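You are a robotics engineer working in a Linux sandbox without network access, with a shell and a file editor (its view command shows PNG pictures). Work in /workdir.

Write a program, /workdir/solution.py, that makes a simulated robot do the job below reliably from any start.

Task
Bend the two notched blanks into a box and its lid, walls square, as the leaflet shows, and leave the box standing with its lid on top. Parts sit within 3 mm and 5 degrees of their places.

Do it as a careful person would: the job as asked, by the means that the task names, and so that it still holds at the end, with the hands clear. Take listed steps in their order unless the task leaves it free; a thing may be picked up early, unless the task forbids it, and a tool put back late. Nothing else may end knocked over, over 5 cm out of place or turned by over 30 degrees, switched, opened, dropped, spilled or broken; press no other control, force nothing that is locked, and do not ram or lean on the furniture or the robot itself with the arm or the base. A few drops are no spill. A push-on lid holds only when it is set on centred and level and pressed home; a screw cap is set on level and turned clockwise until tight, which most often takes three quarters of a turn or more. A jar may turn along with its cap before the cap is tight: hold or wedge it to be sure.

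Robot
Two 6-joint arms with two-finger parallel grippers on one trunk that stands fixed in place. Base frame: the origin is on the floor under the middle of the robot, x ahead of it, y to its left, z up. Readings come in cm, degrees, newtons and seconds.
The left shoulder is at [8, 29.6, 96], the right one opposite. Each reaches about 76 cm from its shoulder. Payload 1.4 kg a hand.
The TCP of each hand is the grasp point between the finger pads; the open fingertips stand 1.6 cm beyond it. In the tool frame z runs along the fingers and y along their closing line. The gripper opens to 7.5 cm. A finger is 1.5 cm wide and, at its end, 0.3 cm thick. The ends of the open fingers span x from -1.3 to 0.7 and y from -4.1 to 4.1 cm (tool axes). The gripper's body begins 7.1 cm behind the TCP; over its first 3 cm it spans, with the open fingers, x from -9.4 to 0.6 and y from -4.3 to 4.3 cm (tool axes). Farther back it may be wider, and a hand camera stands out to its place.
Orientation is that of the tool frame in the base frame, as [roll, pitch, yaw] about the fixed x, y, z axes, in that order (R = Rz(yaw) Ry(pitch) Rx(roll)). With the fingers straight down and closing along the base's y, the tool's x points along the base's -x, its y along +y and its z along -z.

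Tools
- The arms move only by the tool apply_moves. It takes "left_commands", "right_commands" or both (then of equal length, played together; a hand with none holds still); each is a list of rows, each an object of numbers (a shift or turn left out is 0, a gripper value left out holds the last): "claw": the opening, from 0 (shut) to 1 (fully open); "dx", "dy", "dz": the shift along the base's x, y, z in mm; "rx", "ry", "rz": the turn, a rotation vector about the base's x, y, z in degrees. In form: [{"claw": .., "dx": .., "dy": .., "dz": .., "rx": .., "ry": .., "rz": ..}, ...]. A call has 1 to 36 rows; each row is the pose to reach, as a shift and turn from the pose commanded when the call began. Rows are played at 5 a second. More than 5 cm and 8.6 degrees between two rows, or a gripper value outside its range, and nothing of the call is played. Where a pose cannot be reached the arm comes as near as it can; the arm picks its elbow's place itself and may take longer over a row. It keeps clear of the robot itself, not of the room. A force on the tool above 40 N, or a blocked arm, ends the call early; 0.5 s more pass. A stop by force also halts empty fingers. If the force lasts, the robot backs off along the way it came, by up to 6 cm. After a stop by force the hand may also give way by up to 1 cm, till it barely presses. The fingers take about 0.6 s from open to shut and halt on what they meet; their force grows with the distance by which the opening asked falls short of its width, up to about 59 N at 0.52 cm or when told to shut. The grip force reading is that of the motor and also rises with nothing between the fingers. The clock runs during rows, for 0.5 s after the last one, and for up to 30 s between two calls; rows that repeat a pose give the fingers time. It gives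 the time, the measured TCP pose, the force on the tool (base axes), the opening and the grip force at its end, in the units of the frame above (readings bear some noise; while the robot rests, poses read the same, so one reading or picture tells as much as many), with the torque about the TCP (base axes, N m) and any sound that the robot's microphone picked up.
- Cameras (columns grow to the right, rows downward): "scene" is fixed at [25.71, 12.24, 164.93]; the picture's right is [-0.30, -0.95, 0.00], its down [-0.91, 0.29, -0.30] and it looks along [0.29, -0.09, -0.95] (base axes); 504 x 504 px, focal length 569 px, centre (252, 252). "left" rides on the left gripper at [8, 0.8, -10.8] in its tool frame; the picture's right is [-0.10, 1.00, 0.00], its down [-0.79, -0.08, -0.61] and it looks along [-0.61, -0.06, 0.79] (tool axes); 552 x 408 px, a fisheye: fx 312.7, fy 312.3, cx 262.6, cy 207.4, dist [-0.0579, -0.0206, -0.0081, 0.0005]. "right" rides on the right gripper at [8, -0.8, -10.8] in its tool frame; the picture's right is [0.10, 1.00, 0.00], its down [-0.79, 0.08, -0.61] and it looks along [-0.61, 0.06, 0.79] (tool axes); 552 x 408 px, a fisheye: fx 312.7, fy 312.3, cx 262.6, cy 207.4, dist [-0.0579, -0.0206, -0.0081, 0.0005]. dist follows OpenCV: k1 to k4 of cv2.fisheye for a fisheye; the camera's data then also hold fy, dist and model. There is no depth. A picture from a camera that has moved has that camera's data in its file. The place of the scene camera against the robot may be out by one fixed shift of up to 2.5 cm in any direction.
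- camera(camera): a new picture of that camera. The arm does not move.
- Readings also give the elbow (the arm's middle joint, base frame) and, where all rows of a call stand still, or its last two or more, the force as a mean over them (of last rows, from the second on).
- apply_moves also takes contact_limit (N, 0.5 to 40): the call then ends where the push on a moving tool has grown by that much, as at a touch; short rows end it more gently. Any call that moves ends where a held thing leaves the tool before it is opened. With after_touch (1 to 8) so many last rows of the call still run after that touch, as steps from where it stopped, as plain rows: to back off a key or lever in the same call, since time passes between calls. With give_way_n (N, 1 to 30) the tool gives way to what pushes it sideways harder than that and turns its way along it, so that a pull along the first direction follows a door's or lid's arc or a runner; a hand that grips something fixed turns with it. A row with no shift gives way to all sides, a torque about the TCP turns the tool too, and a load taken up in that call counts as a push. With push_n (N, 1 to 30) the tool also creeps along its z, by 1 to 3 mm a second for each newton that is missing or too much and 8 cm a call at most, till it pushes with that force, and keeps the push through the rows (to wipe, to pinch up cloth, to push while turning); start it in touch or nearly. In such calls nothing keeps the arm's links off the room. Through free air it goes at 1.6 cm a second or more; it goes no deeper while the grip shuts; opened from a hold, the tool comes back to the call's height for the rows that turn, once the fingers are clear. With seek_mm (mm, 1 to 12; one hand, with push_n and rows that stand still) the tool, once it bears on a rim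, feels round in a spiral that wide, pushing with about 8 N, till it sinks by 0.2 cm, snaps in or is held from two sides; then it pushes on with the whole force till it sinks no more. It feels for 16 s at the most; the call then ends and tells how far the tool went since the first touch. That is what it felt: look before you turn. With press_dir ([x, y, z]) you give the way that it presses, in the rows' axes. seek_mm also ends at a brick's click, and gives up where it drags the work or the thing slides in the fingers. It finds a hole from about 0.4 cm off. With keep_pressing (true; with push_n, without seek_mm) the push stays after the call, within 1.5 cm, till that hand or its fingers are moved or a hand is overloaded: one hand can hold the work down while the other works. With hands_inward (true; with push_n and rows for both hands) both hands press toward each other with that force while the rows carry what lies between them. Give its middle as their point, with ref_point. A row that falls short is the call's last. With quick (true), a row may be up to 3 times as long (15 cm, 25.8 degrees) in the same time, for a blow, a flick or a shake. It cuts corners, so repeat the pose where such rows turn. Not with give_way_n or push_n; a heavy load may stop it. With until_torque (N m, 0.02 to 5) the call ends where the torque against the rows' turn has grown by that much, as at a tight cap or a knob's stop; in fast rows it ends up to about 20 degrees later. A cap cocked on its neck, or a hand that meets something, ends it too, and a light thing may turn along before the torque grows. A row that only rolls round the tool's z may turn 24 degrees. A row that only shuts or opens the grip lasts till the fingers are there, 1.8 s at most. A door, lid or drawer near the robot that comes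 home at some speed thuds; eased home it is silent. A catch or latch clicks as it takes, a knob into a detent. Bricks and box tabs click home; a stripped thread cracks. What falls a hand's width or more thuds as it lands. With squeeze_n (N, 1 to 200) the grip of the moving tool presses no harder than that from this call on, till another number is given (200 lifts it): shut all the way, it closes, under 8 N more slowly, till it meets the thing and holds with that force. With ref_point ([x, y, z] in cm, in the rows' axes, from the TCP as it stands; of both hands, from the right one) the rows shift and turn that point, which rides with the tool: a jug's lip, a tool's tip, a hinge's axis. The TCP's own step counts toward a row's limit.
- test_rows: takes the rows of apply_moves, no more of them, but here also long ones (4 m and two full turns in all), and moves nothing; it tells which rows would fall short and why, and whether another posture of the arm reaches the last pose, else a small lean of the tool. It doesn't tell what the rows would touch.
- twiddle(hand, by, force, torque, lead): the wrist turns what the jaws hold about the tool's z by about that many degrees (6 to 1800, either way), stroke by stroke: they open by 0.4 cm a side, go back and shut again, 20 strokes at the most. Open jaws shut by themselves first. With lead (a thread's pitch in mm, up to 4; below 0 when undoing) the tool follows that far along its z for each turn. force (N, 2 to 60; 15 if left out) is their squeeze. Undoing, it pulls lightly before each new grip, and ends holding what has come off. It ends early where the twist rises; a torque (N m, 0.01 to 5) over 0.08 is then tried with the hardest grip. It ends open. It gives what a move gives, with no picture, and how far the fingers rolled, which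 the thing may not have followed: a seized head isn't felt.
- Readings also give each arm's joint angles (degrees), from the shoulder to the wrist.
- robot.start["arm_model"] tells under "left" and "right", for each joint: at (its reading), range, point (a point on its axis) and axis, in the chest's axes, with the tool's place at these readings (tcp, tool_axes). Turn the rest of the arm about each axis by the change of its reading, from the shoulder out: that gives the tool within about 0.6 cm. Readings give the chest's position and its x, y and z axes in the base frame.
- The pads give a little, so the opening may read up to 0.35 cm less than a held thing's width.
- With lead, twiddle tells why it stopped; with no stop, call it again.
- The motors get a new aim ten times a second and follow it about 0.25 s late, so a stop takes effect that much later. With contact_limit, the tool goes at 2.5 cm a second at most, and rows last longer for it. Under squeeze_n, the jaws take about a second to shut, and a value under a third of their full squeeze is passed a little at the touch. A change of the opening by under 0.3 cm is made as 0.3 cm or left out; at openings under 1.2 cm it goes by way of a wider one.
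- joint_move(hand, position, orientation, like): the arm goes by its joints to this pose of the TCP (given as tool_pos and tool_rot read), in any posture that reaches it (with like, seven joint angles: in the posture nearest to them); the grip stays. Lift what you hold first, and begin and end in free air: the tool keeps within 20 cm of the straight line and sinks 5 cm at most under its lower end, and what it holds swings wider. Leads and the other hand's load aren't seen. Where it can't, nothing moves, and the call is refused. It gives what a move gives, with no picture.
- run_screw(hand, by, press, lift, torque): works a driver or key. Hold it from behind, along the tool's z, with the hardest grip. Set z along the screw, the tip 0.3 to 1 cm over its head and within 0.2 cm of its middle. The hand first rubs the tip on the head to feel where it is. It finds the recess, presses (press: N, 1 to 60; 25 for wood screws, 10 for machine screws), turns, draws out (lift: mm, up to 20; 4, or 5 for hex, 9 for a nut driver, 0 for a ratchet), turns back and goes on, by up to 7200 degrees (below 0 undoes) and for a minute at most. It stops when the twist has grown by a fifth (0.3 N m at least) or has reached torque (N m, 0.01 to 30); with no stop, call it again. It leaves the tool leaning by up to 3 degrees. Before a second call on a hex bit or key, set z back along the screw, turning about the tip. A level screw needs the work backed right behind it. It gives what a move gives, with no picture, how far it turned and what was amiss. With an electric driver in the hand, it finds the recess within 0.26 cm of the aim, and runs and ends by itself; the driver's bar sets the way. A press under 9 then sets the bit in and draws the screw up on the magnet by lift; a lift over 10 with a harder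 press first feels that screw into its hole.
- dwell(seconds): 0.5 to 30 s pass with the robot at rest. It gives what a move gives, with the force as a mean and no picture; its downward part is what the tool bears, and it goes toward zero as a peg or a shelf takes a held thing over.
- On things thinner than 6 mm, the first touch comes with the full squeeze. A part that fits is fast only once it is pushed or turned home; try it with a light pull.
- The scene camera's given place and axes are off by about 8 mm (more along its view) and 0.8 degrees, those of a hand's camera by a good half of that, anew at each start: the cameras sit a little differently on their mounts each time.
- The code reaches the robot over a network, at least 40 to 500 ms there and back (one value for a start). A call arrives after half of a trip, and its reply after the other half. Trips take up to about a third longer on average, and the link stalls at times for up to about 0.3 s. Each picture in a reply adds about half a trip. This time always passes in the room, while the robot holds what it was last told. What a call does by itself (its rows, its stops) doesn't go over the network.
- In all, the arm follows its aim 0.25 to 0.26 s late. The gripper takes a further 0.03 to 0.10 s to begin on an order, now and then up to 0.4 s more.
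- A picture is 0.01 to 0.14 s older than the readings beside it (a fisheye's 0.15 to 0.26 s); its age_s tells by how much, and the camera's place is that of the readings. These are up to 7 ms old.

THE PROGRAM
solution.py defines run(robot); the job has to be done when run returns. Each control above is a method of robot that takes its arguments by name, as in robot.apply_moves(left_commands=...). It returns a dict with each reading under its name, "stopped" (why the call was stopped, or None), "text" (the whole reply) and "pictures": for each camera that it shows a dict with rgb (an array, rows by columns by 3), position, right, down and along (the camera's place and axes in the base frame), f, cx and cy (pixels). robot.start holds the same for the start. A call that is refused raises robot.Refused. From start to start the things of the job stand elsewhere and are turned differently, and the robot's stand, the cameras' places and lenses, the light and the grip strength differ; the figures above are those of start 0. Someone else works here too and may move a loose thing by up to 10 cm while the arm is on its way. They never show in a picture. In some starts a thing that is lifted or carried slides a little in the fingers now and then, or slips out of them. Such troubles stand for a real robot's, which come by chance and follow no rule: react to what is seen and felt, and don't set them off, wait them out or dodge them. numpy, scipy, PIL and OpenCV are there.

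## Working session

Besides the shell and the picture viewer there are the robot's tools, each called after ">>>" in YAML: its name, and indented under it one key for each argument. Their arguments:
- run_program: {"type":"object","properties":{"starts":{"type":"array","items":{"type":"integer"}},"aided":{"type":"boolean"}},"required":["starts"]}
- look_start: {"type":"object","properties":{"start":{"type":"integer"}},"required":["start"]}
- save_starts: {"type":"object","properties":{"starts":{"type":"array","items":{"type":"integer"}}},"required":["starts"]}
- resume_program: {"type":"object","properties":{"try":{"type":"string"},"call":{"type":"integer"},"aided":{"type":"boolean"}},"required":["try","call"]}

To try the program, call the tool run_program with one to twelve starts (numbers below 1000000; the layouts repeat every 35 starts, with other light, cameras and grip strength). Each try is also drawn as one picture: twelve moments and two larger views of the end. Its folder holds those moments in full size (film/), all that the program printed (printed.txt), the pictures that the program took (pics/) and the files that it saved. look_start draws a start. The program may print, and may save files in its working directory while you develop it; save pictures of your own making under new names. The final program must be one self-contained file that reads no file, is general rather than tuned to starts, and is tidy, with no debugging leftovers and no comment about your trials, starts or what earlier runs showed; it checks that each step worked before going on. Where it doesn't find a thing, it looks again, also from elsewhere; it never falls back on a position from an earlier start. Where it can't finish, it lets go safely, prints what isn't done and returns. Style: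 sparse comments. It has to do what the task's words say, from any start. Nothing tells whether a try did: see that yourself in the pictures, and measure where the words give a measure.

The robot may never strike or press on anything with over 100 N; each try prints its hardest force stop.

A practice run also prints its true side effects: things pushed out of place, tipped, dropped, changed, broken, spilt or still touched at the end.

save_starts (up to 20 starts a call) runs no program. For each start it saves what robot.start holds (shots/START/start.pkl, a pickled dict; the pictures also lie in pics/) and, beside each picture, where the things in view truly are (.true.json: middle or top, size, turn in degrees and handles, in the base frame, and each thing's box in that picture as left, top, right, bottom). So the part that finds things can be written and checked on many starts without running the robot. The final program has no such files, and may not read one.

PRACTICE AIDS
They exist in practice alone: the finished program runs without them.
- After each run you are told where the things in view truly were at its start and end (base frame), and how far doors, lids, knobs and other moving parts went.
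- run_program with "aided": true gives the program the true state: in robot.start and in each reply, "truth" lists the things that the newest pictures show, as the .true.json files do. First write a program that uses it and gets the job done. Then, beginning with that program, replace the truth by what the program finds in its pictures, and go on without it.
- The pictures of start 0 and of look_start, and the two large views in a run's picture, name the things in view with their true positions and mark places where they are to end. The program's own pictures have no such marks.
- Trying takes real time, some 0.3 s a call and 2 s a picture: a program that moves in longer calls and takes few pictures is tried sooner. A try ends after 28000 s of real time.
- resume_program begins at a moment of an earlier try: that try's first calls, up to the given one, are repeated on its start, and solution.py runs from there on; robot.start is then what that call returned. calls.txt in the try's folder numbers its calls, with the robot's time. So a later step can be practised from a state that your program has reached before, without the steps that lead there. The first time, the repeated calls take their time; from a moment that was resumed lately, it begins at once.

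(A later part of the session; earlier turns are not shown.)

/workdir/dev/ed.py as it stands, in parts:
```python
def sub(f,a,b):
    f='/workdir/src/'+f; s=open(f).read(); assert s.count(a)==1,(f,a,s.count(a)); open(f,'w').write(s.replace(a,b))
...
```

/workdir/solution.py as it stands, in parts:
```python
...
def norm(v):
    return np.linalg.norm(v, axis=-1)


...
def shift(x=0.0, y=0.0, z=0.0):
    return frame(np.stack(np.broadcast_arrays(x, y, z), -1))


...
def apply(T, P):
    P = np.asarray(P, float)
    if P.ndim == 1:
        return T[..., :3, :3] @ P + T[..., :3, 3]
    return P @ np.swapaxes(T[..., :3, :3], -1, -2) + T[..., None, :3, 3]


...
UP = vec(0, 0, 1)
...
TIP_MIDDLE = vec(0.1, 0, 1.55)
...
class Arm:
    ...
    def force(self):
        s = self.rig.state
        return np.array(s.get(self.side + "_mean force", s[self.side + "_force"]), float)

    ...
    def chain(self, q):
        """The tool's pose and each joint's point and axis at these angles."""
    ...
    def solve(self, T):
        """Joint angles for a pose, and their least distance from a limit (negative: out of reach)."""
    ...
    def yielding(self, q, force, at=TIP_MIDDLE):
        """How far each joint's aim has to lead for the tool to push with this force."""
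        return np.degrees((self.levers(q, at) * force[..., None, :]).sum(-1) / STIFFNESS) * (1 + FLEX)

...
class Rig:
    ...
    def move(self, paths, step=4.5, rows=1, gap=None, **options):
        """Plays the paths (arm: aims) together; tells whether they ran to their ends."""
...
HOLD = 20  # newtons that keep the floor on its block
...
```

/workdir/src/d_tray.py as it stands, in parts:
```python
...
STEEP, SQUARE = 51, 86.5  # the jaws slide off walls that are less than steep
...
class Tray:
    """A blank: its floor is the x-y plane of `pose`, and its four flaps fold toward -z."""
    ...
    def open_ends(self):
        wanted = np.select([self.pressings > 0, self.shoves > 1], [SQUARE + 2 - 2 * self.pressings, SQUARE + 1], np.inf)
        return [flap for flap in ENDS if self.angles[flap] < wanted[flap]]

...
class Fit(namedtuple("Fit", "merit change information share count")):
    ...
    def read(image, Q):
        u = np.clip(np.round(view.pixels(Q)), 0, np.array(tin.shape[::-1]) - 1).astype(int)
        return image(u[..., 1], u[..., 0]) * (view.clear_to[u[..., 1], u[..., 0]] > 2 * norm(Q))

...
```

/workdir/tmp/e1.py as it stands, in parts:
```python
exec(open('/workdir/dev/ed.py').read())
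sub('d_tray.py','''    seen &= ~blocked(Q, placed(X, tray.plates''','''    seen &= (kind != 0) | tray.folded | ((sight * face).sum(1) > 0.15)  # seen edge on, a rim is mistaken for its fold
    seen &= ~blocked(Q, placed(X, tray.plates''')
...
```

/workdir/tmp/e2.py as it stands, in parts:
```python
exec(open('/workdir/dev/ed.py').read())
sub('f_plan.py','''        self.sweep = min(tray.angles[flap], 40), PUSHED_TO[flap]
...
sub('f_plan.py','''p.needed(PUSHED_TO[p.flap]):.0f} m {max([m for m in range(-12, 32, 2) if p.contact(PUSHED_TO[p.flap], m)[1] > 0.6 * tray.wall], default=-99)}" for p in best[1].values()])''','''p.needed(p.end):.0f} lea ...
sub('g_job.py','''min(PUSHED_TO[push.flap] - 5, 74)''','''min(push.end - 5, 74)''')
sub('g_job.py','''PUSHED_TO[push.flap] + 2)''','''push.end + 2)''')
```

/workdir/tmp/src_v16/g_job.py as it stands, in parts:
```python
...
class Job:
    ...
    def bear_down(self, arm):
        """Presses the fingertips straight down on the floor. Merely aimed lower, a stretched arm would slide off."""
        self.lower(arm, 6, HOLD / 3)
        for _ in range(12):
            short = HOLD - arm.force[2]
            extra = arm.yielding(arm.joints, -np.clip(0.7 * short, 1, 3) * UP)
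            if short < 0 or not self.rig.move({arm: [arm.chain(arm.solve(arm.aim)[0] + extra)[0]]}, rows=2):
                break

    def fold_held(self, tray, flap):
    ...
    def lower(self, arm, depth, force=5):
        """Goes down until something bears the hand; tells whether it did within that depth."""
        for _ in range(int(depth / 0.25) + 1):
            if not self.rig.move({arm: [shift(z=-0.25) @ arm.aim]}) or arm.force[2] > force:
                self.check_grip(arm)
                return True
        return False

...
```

>>> run_program:
  starts: [100]

```text
start 100: the program ran to its end; ended at 1190 s after 678 calls; force stops 0; side effects: none; picture: runs/097_start100/film.png
truly, at the start (base frame, cm): 
truly, at the end (base frame, cm): narrow lid blank middle [43.8, 13.9, 79.7], turned -2.0 degrees; second end lid flap middle [36.6, 14.2, 78.6], turned to 90.1 degrees (shut 0.0, open 90.0); second long lid flap middle [43.9, 16.9, 78.6], turned to 89.7 degrees (shut 0.0, open 90.0); first end box flap middle [36.8, 14.1, 77.8], turned to 91.2 degrees (shut 0.0, open 90.0); first long lid flap middle [43.7, 11.1, 78.6], turned to 92.8 degrees (shut 0.0, open 90.0); first long box flap middle [43.6, 11.2, 77.8], turned to 91.0 degrees (shut 0.0, open 90.0); lid forming block middle [43.9, -14.9, 77.5], turned 23.0 degrees; square steel offcut middle [41.6, -59.7, 76.2], turned 174.0 degrees; small tapping hammer middle [48.6, -32.6, 76.9], turned -170.0 degrees; square steel offcut middle [41.3, -62.2, 76.1], turned 104.0 degrees; square steel offcut middle [44.8, -61.1, 76.2], turned 148.0 degrees; square steel offcut middle [47.9, -59.0, 76.3], turned 160.0 degrees; square steel offcut middle [41.5, -65.4,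 76.3], turned 118.0 degrees; square steel offcut middle [49.7, -60.8, 76.2], turned 137.0 degrees; square steel offcut middle [46.5, -63.5, 76.0], turned 111.0 degrees; square steel offcut middle [40.5, -69.6, 76.1], turned 143.0 degrees
truly, parts that move: second long box flap turns from 0 (shut) to 90 (open) degrees: 0 at the start, 0 to 91 on the way, 91 at the end; first long box flap turns from 0 (shut) to 90 (open) degrees: 0 at the start, 0 to 91.1 on the way, 91 at the end; first end lid flap turns from 0 (shut) to 90 (open) degrees: 0 at the start, 0 to 85.1 on the way, 85.1 at the end; second long lid flap turns from 0 (shut) to 90 (open) degrees: 0 at the start, 0 to 89.7 on the way, 89.7 at the end; first end box flap turns from 0 (shut) to 90 (open) degrees: 0 at the start, 0 to 91.7 on the way, 91.2 at the end; second end box flap turns from 0 (shut) to 90 (open) degrees: 0 at the start, 0 to 90.1 on the way, 89.9 at the end; first long lid flap turns from 0 (shut) to 90 (open) degrees: 0 at the start, 0 to 94.7 on the way, 92.8 at the end; second end lid flap turns from 0 (shut) to 90 (open) degrees: 0 at the start, 0 to 90.2 on the way, 90.1 at the end
Done: the box stands with its lid on.
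```

```bash
cd /workdir; grep -h "formed" runs/07[3-9]*/notes.txt runs/08*/notes.txt runs/09*/notes.txt | cut -c1-100; python3 - <<'E'
import re
L=open('runs/097_start100/calls.txt').read().splitlines()
print(len(L)); print(L[400][:300])
E
grep -h -B4 "bent held True" runs/07[3-9]*/notes.txt runs/08*/notes.txt | grep " at " | cut -c1-120 | head -40
```

```text
[154] formed box [89.8 89.7 90.2 90.1] 
[497] formed lid [89.4 87.8 90.8 88.9] [95.2 88.5 87.0 90.5] [47.5 -7.1 79.4] 76.0 177 [47.5 -7.1 77
[151] formed box [90.2 90.2 90.  90. ] 
[578] formed lid [92.  88.3 88.3 91. ] [92.8 88.5 90.0 89.4] [45.7 -8.7 79.3] 76.0 179 [45.6 -8.7 77
[161] formed box [89.2 86.9 89.2 90.7] 
[483] formed lid [89.5 88.9 90.  88.9] [89.5 89.5 93.3 90.0] [48.6 -14.5 79.2] 75.0 179 [48.6 -14.5 
[175] formed box [88.8 91.4 87.7 90.9] 
[634] formed lid [91.9 88.7 87.  89.9] [93.6 89.5 88.7 89.7] [46.2 -8.6 79.1] 74.0 180 [46.2 -8.6 77
[146] formed box [89.7 90.8 88.4 89.5] [90.5 91.2 91.0 89.9] [37.8 7.3 80.5] 84.0 180 [37.8 7.4 78.2
[392] formed lid [89.8 88.2 89.3 91.9] [91.7 86.1 89.3 93.8] [38.4 -12.7 79.2] -76.0 178 [38.4 -12.7
[154] formed box [91.5 88.1 88.4 90.5] 
[485] formed lid [89.1 89.6 87.7 92. ] [94.2 90.0 88.0 89.9] [47.4 -14.2 79.6] 86.0 177 [47.4 -14.2 
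[156] formed box [91.8 90.4 89.6 89.5] [91.4 90.7 90.1 90.6] [43.4 23.2 80.4] 84.0 180 [43.4 23.1 78
[159] formed box [89.  88.8 89.2 90.4] 
[740] formed lid [89.5 89.7 89.  87.8] [91.6 92.2 90.8 89.4] [41.4 0.3 79.0] -76.0 180 [41.3 0.3 77.
[167] formed box [90.3 89.9 88.3 88.1] 
[423] formed lid [89.2 89.7 86.9 89.2] [64.2 90.3 87.3 90.1] [45.9 -18.6 79.0] 76.0 180 [45.9 -18.6 
[666] formed box [89.9 90.3 89.4 90. ] [90.9 91.0 90.6 90.2] [45.7 19.8 80.5] 84.0 180 [45.7 19.8 78
[905] formed lid [87.1 89.3 86.7 89.6] 
[147] formed box [90.5 89.6 89.5 89.2] 
[535] formed lid [87.2 89.9 89.1 90.7] [90.3 90.4 90.1 91.4] [45.6 0.5 79.0] -85.0 180 [45.7 0.5 77.
[197] formed box [89.2 88.7 88.8 90. ] [91.2 89.7 90.3 90.5] [41.1 3.9 80.4] -83.0 180 [41.1 4.0 78.
[579] formed lid [89.7 90.8 89.7 90.4] [89.5 91.1 90.5 90.7] [40.1 -18.6 79.0] 95.0 180 [40.1 -18.6 
[155] formed box [90.2 89.9 89.8 90. ] 
[630] formed lid [89.1 89.5 87.9 90.1] 
[154] formed box [89.2 89.  88.8 89.8] 
[157] formed box [89.1 88.6 89.4 90.3] 
[544] formed lid [85.2 88.5 91.6 89.3] 
678
401 690.8 s apply_moves
[843]     l at 88.39 r 2.03 hold 0.91 [0.2 0.1] F [-1. -2. 14.] | [64.4 89.7 86.8 90.4] [42.9 -1.2 79.2] -85.0 179 [42.8
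[892]     r at 85.44 r 2.03 hold 0.53 [ 0.4 -0.4] F [-2. -3. 15.] | [90.2 89.7 87.2 90.3] [42.8 -1.0 79.0] -85.0 180 [42
[473]     l at 89.41 r 2.23 hold 0.36 [ 0.7 -0.6] F [ 0. -3. 15.] | [89.9 90.4 90.1 91.4] [45.7 0.5 79.0] -85.0 180 [45.
[522]     r at 86.86 r 1.78 hold 0.79 [ 0.1 -0.3] F [ 1.  1. 15.] | [90.3 90.4 90.1 91.4] [45.6 0.6 79.0] -85.0 180 [45.
[467]     l at 87.27 r 1.37 hold 1.54 [-0.2 -0.2] F [ 2.  3. 16.] | [89.8 91.3 52.6 90.7] [40.1 -18.6 79.0] 95.0 180 [40
[566]     r at 87.27 r 1.67 hold 1.21 [0.  0.2] F [-0. -0. 15.] | [89.5 91.1 90.4 90.7] [40.1 -18.5 79.0] 95.0 180 [40.1
[423]     l at 90.82 r 1.97 hold 1.37 [ 0.4 -0.1] F [-1.  5. 15.] | [90.4 90.0 49.7 90.1] [41.0 -8.3 79.0] 74.0 180 -
[616]     r at 90.00 r 1.79 hold 0.79 [0.1 0. ] F [-0. -0. 18.] | [90.2 89.8 90.4 90.1] [42.6 -4.5 79.0] 65.0 180 [42.5 
```

View /workdir/runs/097_start100/film.png

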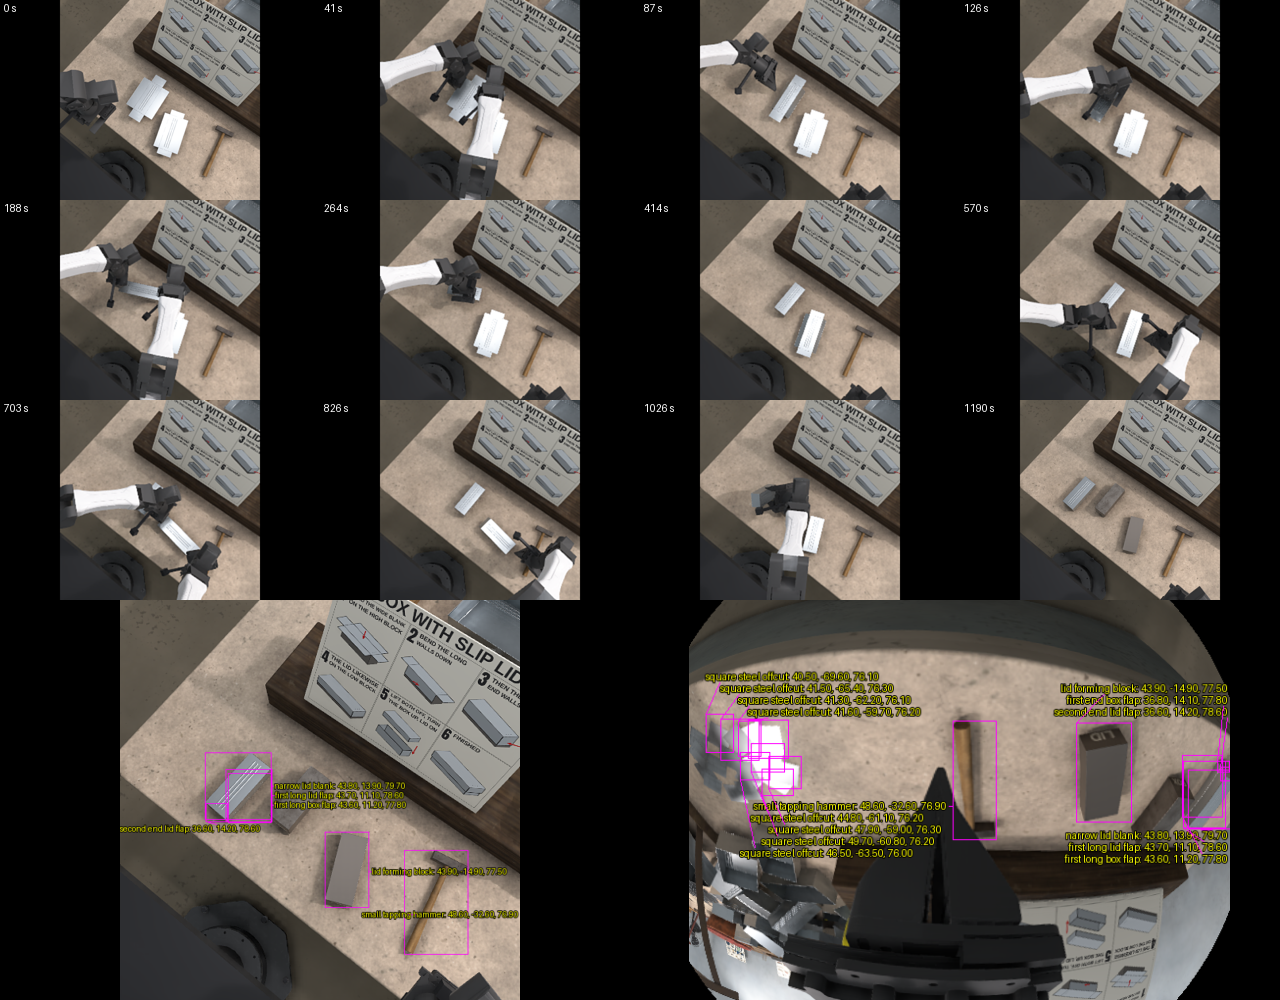

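```bash
cd /workdir && python3 - <<'E'
exec(open('/workdir/dev/ed.py').read())
sub('d_tray.py','[SQUARE + 2 - 2 * self.pressings, SQUARE + 1]','[SQUARE + 2.5 - 1.5 * self.pressings, SQUARE + 1.5]')
sub('g_job.py','''        """Presses the fingertips straight down on the floor. Merely aimed lower, a stretched arm would slide off."""
        self.lower(arm, 6, HOLD / 3)
        for _ in range(12):
            short = HOLD - arm.force[2]
            extra = arm.yielding(arm.joints, -np.clip(0.7 * short, 1, 3) * UP)
            if short < 0 or not self.rig.move({arm: [arm.chain(arm.solve(arm.aim)[0] + extra)[0]]}, rows=2):
                break
''','''        """Presses the fingertips on the floor by aiming lower; once they slide, by leading each joint for a downward force."""
        start = apply(arm.pose, TIP_MIDDLE)
        for _ in range(28):
            sliding = arm.force[2] > 3 and norm((apply(arm.pose, TIP_MIDDLE) - start)[:2]) > 0.7
            led = arm.chain(arm.solve(arm.aim)[0] + arm.yielding(arm.joints, -2 * UP))[0]
            if not self.rig.move({arm: [led if sliding else shift(z=-0.25) @ arm.aim]}) or arm.force[2] > HOLD:
                break
''')
E
dev/tidy.sh && cp solution.py tmp/tidy_v6.py && cp -r src tmp/src_v17 && python3 -c "
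import solution as s, numpy as np
t=s.Tray('lid',14.4,5.8,2.2,3.0); t.angles[:]=87; print(t.open_ends); t.pressings[0]=2; print(t.open_ends, t.astray, s.norm(np.array([3.,4.])))"
```

```text
[2, 0]
[2] False 5.0
```

>>> run_program:
  starts: [101]

```text
start 101: the program ran to its end; ended at 1599 s after 792 calls; force stops 0; side effects: none; picture: runs/098_start101/film.png
truly, at the start (base frame, cm): 
truly, at the end (base frame, cm): narrow lid blank middle [42.2, -9.2, 79.7], turned 89.0 degrees; second end lid flap middle [42.1, -16.5, 78.6], turned to 88.9 degrees (shut 0.0, open 90.0); second end box flap middle [42.0, -16.4, 77.8], turned to 91.0 degrees (shut 0.0, open 90.0); second long lid flap middle [39.3, -9.2, 78.6], turned to 90.6 degrees (shut 0.0, open 90.0); first long box flap middle [39.5, -9.4, 77.8], turned to 91.7 degrees (shut 0.0, open 90.0); square steel offcut middle [46.6, -59.7, 76.2], turned 174.0 degrees; square steel offcut middle [46.3, -62.2, 76.1], turned 104.0 degrees; lid forming block middle [55.1, -17.2, 77.5], turned 1.0 degrees; square steel offcut middle [49.8, -61.1, 76.2], turned 148.0 degrees; small tapping hammer middle [53.6, -32.6, 76.9], turned -170.0 degrees; square steel offcut middle [52.9, -59.0, 76.3], turned 160.0 degrees; box forming block middle [46.8, 5.0, 78.2], turned -36.0 degrees; square steel offcut middle [46.5, -65.4, 76.3], turned 118.0 degrees; first end box flap middle [42.3, -2.4, 77.8], turned to 90.1 degrees (shut 0.0, open 90.0); first end lid flap middle [42.3, -2.0, 78.6], turned to 88.2 degrees (shut 0.0, open 90.0); square steel offcut middle [51.5, -63.5, 76.0], turned 111.0 degrees
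truly, parts that move: first long box flap turns from 0 (shut) to 90 (open) degrees: 0 at the start, 0 to 91.7 on the way, 91.7 at the end; second long box flap turns from 0 (shut) to 90 (open) degrees: 0 at the start, 0 to 91.7 on the way, 91.7 at the end; first end box flap turns from 0 (shut) to 90 (open) degrees: 0 at the start, 0 to 90.4 on the way, 90.1 at the end; second end box flap turns from 0 (shut) to 90 (open) degrees: 0 at the start, 0 to 91.3 on the way, 91 at the end; second long lid flap turns from 0 (shut) to 90 (open) degrees: 0 at the start, 0 to 90.6 on the way, 90.6 at the end; second end lid flap turns from 0 (shut) to 90 (open) degrees: 0 at the start, 0 to 88.9 on the way, 88.9 at the end; first long lid flap turns from 0 (shut) to 90 (open) degrees: 0 at the start, 0 to 90.4 on the way, 90.4 at the end; first end lid flap turns from 0 (shut) to 90 (open) degrees: 0 at the start, 0 to 88.2 on the way, 88.2 at the end
Done: the box stands with its lid on.
```

```bash
cd /workdir && cmp solution.py tmp/tidy_v6.py && cmp solution.py runs/098_start101/solution.py && echo same && cat runs/098_start101/printed.txt; ls runs | tail -4
```

```text
same
Done: the box stands with its lid on.
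095_start31
096_start66
097_start100
098_start101
```

View /workdir/runs/098_start101/film.png

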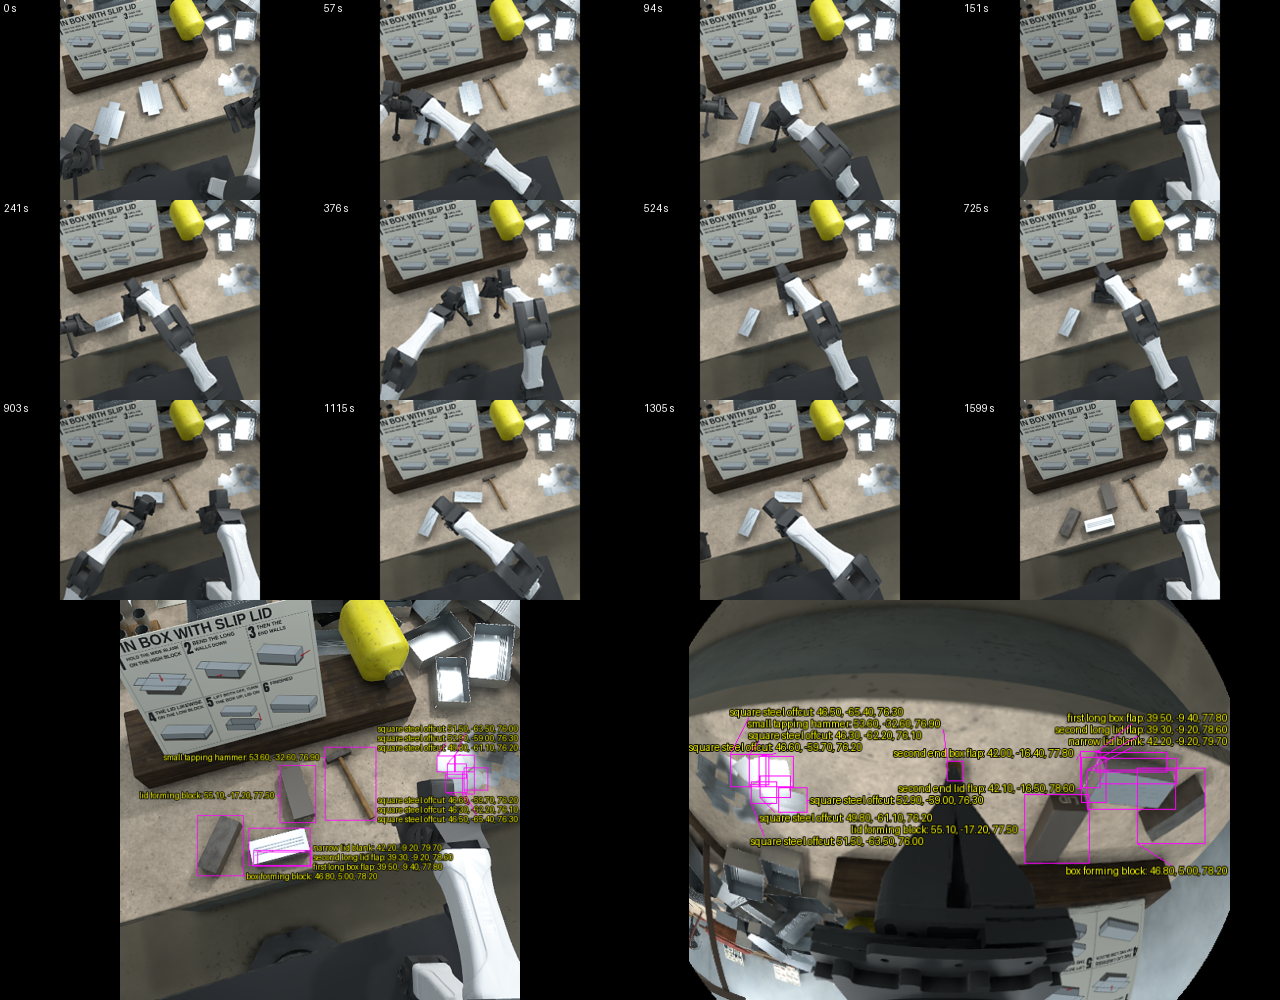

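```bash
cd /workdir && for d in $(ls -d runs/09[0-9]_*); do echo "$d: $(sort $d/printed.txt | uniq -c | cut -c5-90 | tr '\n' '|' | cut -c1-260)"; done
```

```text
runs/090_start27:   1 Done: the box stands with its lid on.|  4 Looking again: the right hand missed the lid.|
runs/090_start28:   1 Done: the box stands with its lid on.|
runs/090_start29:   1 Done: the box stands with its lid on.|
runs/090_start30:   1 Done: the box stands with its lid on.|
runs/091_start27:   1 7.5 0.0 [0.0, -0.7, 1.7] [51.96, -2.5, 79.88] [178.5, 24.3, 153.9]|
runs/092_start27:   1 7.38 20.5|  1 7.38 20.9 [-1.4, -1.1, 11.5] [51.91, -2.42, 79.31] [178.6, 24.0, 154.0]|
runs/093_start27:   1 5.95 49.7 [-5.5, -2.2, 22.9] [53.07, -3.2, 80.21] [178.6, 25.1, 153.9]|  1 7.5 3.3 [-1.7, 0.5, 9.8] [53.17, -3.13, 79.29] [178.1, 25.1, 153.3]|
runs/094_start31:  12 Looking again: no clear way to bend an end wall of the lid.|  1 Not done: the lid is not seen to be on the standing box|
runs/094_start32:   1 Done: the box stands with its lid on.|
runs/094_start33:   1 Done: the box stands with its lid on.|
runs/094_start34:   1 Done: the box stands with its lid on.|
runs/094_start62:   1 Done: the box stands with its lid on.|
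runs/095_start31:   1 |  1                                            ^^^^^^^^^^^^^^^^^^^^^^^^^|  1  len(LOG)>globals().get('CAP',1100): raise RuntimeError('cap')|  1 Looking again: the walls of the lid are not square.|  1 RuntimeError: cap|
runs/096_start66:   1 Done: the box stands with its lid on.|
runs/097_start100:   1 Done: the box stands with its lid on.|
runs/098_start101:   1 Done: the box stands with its lid on.|
```

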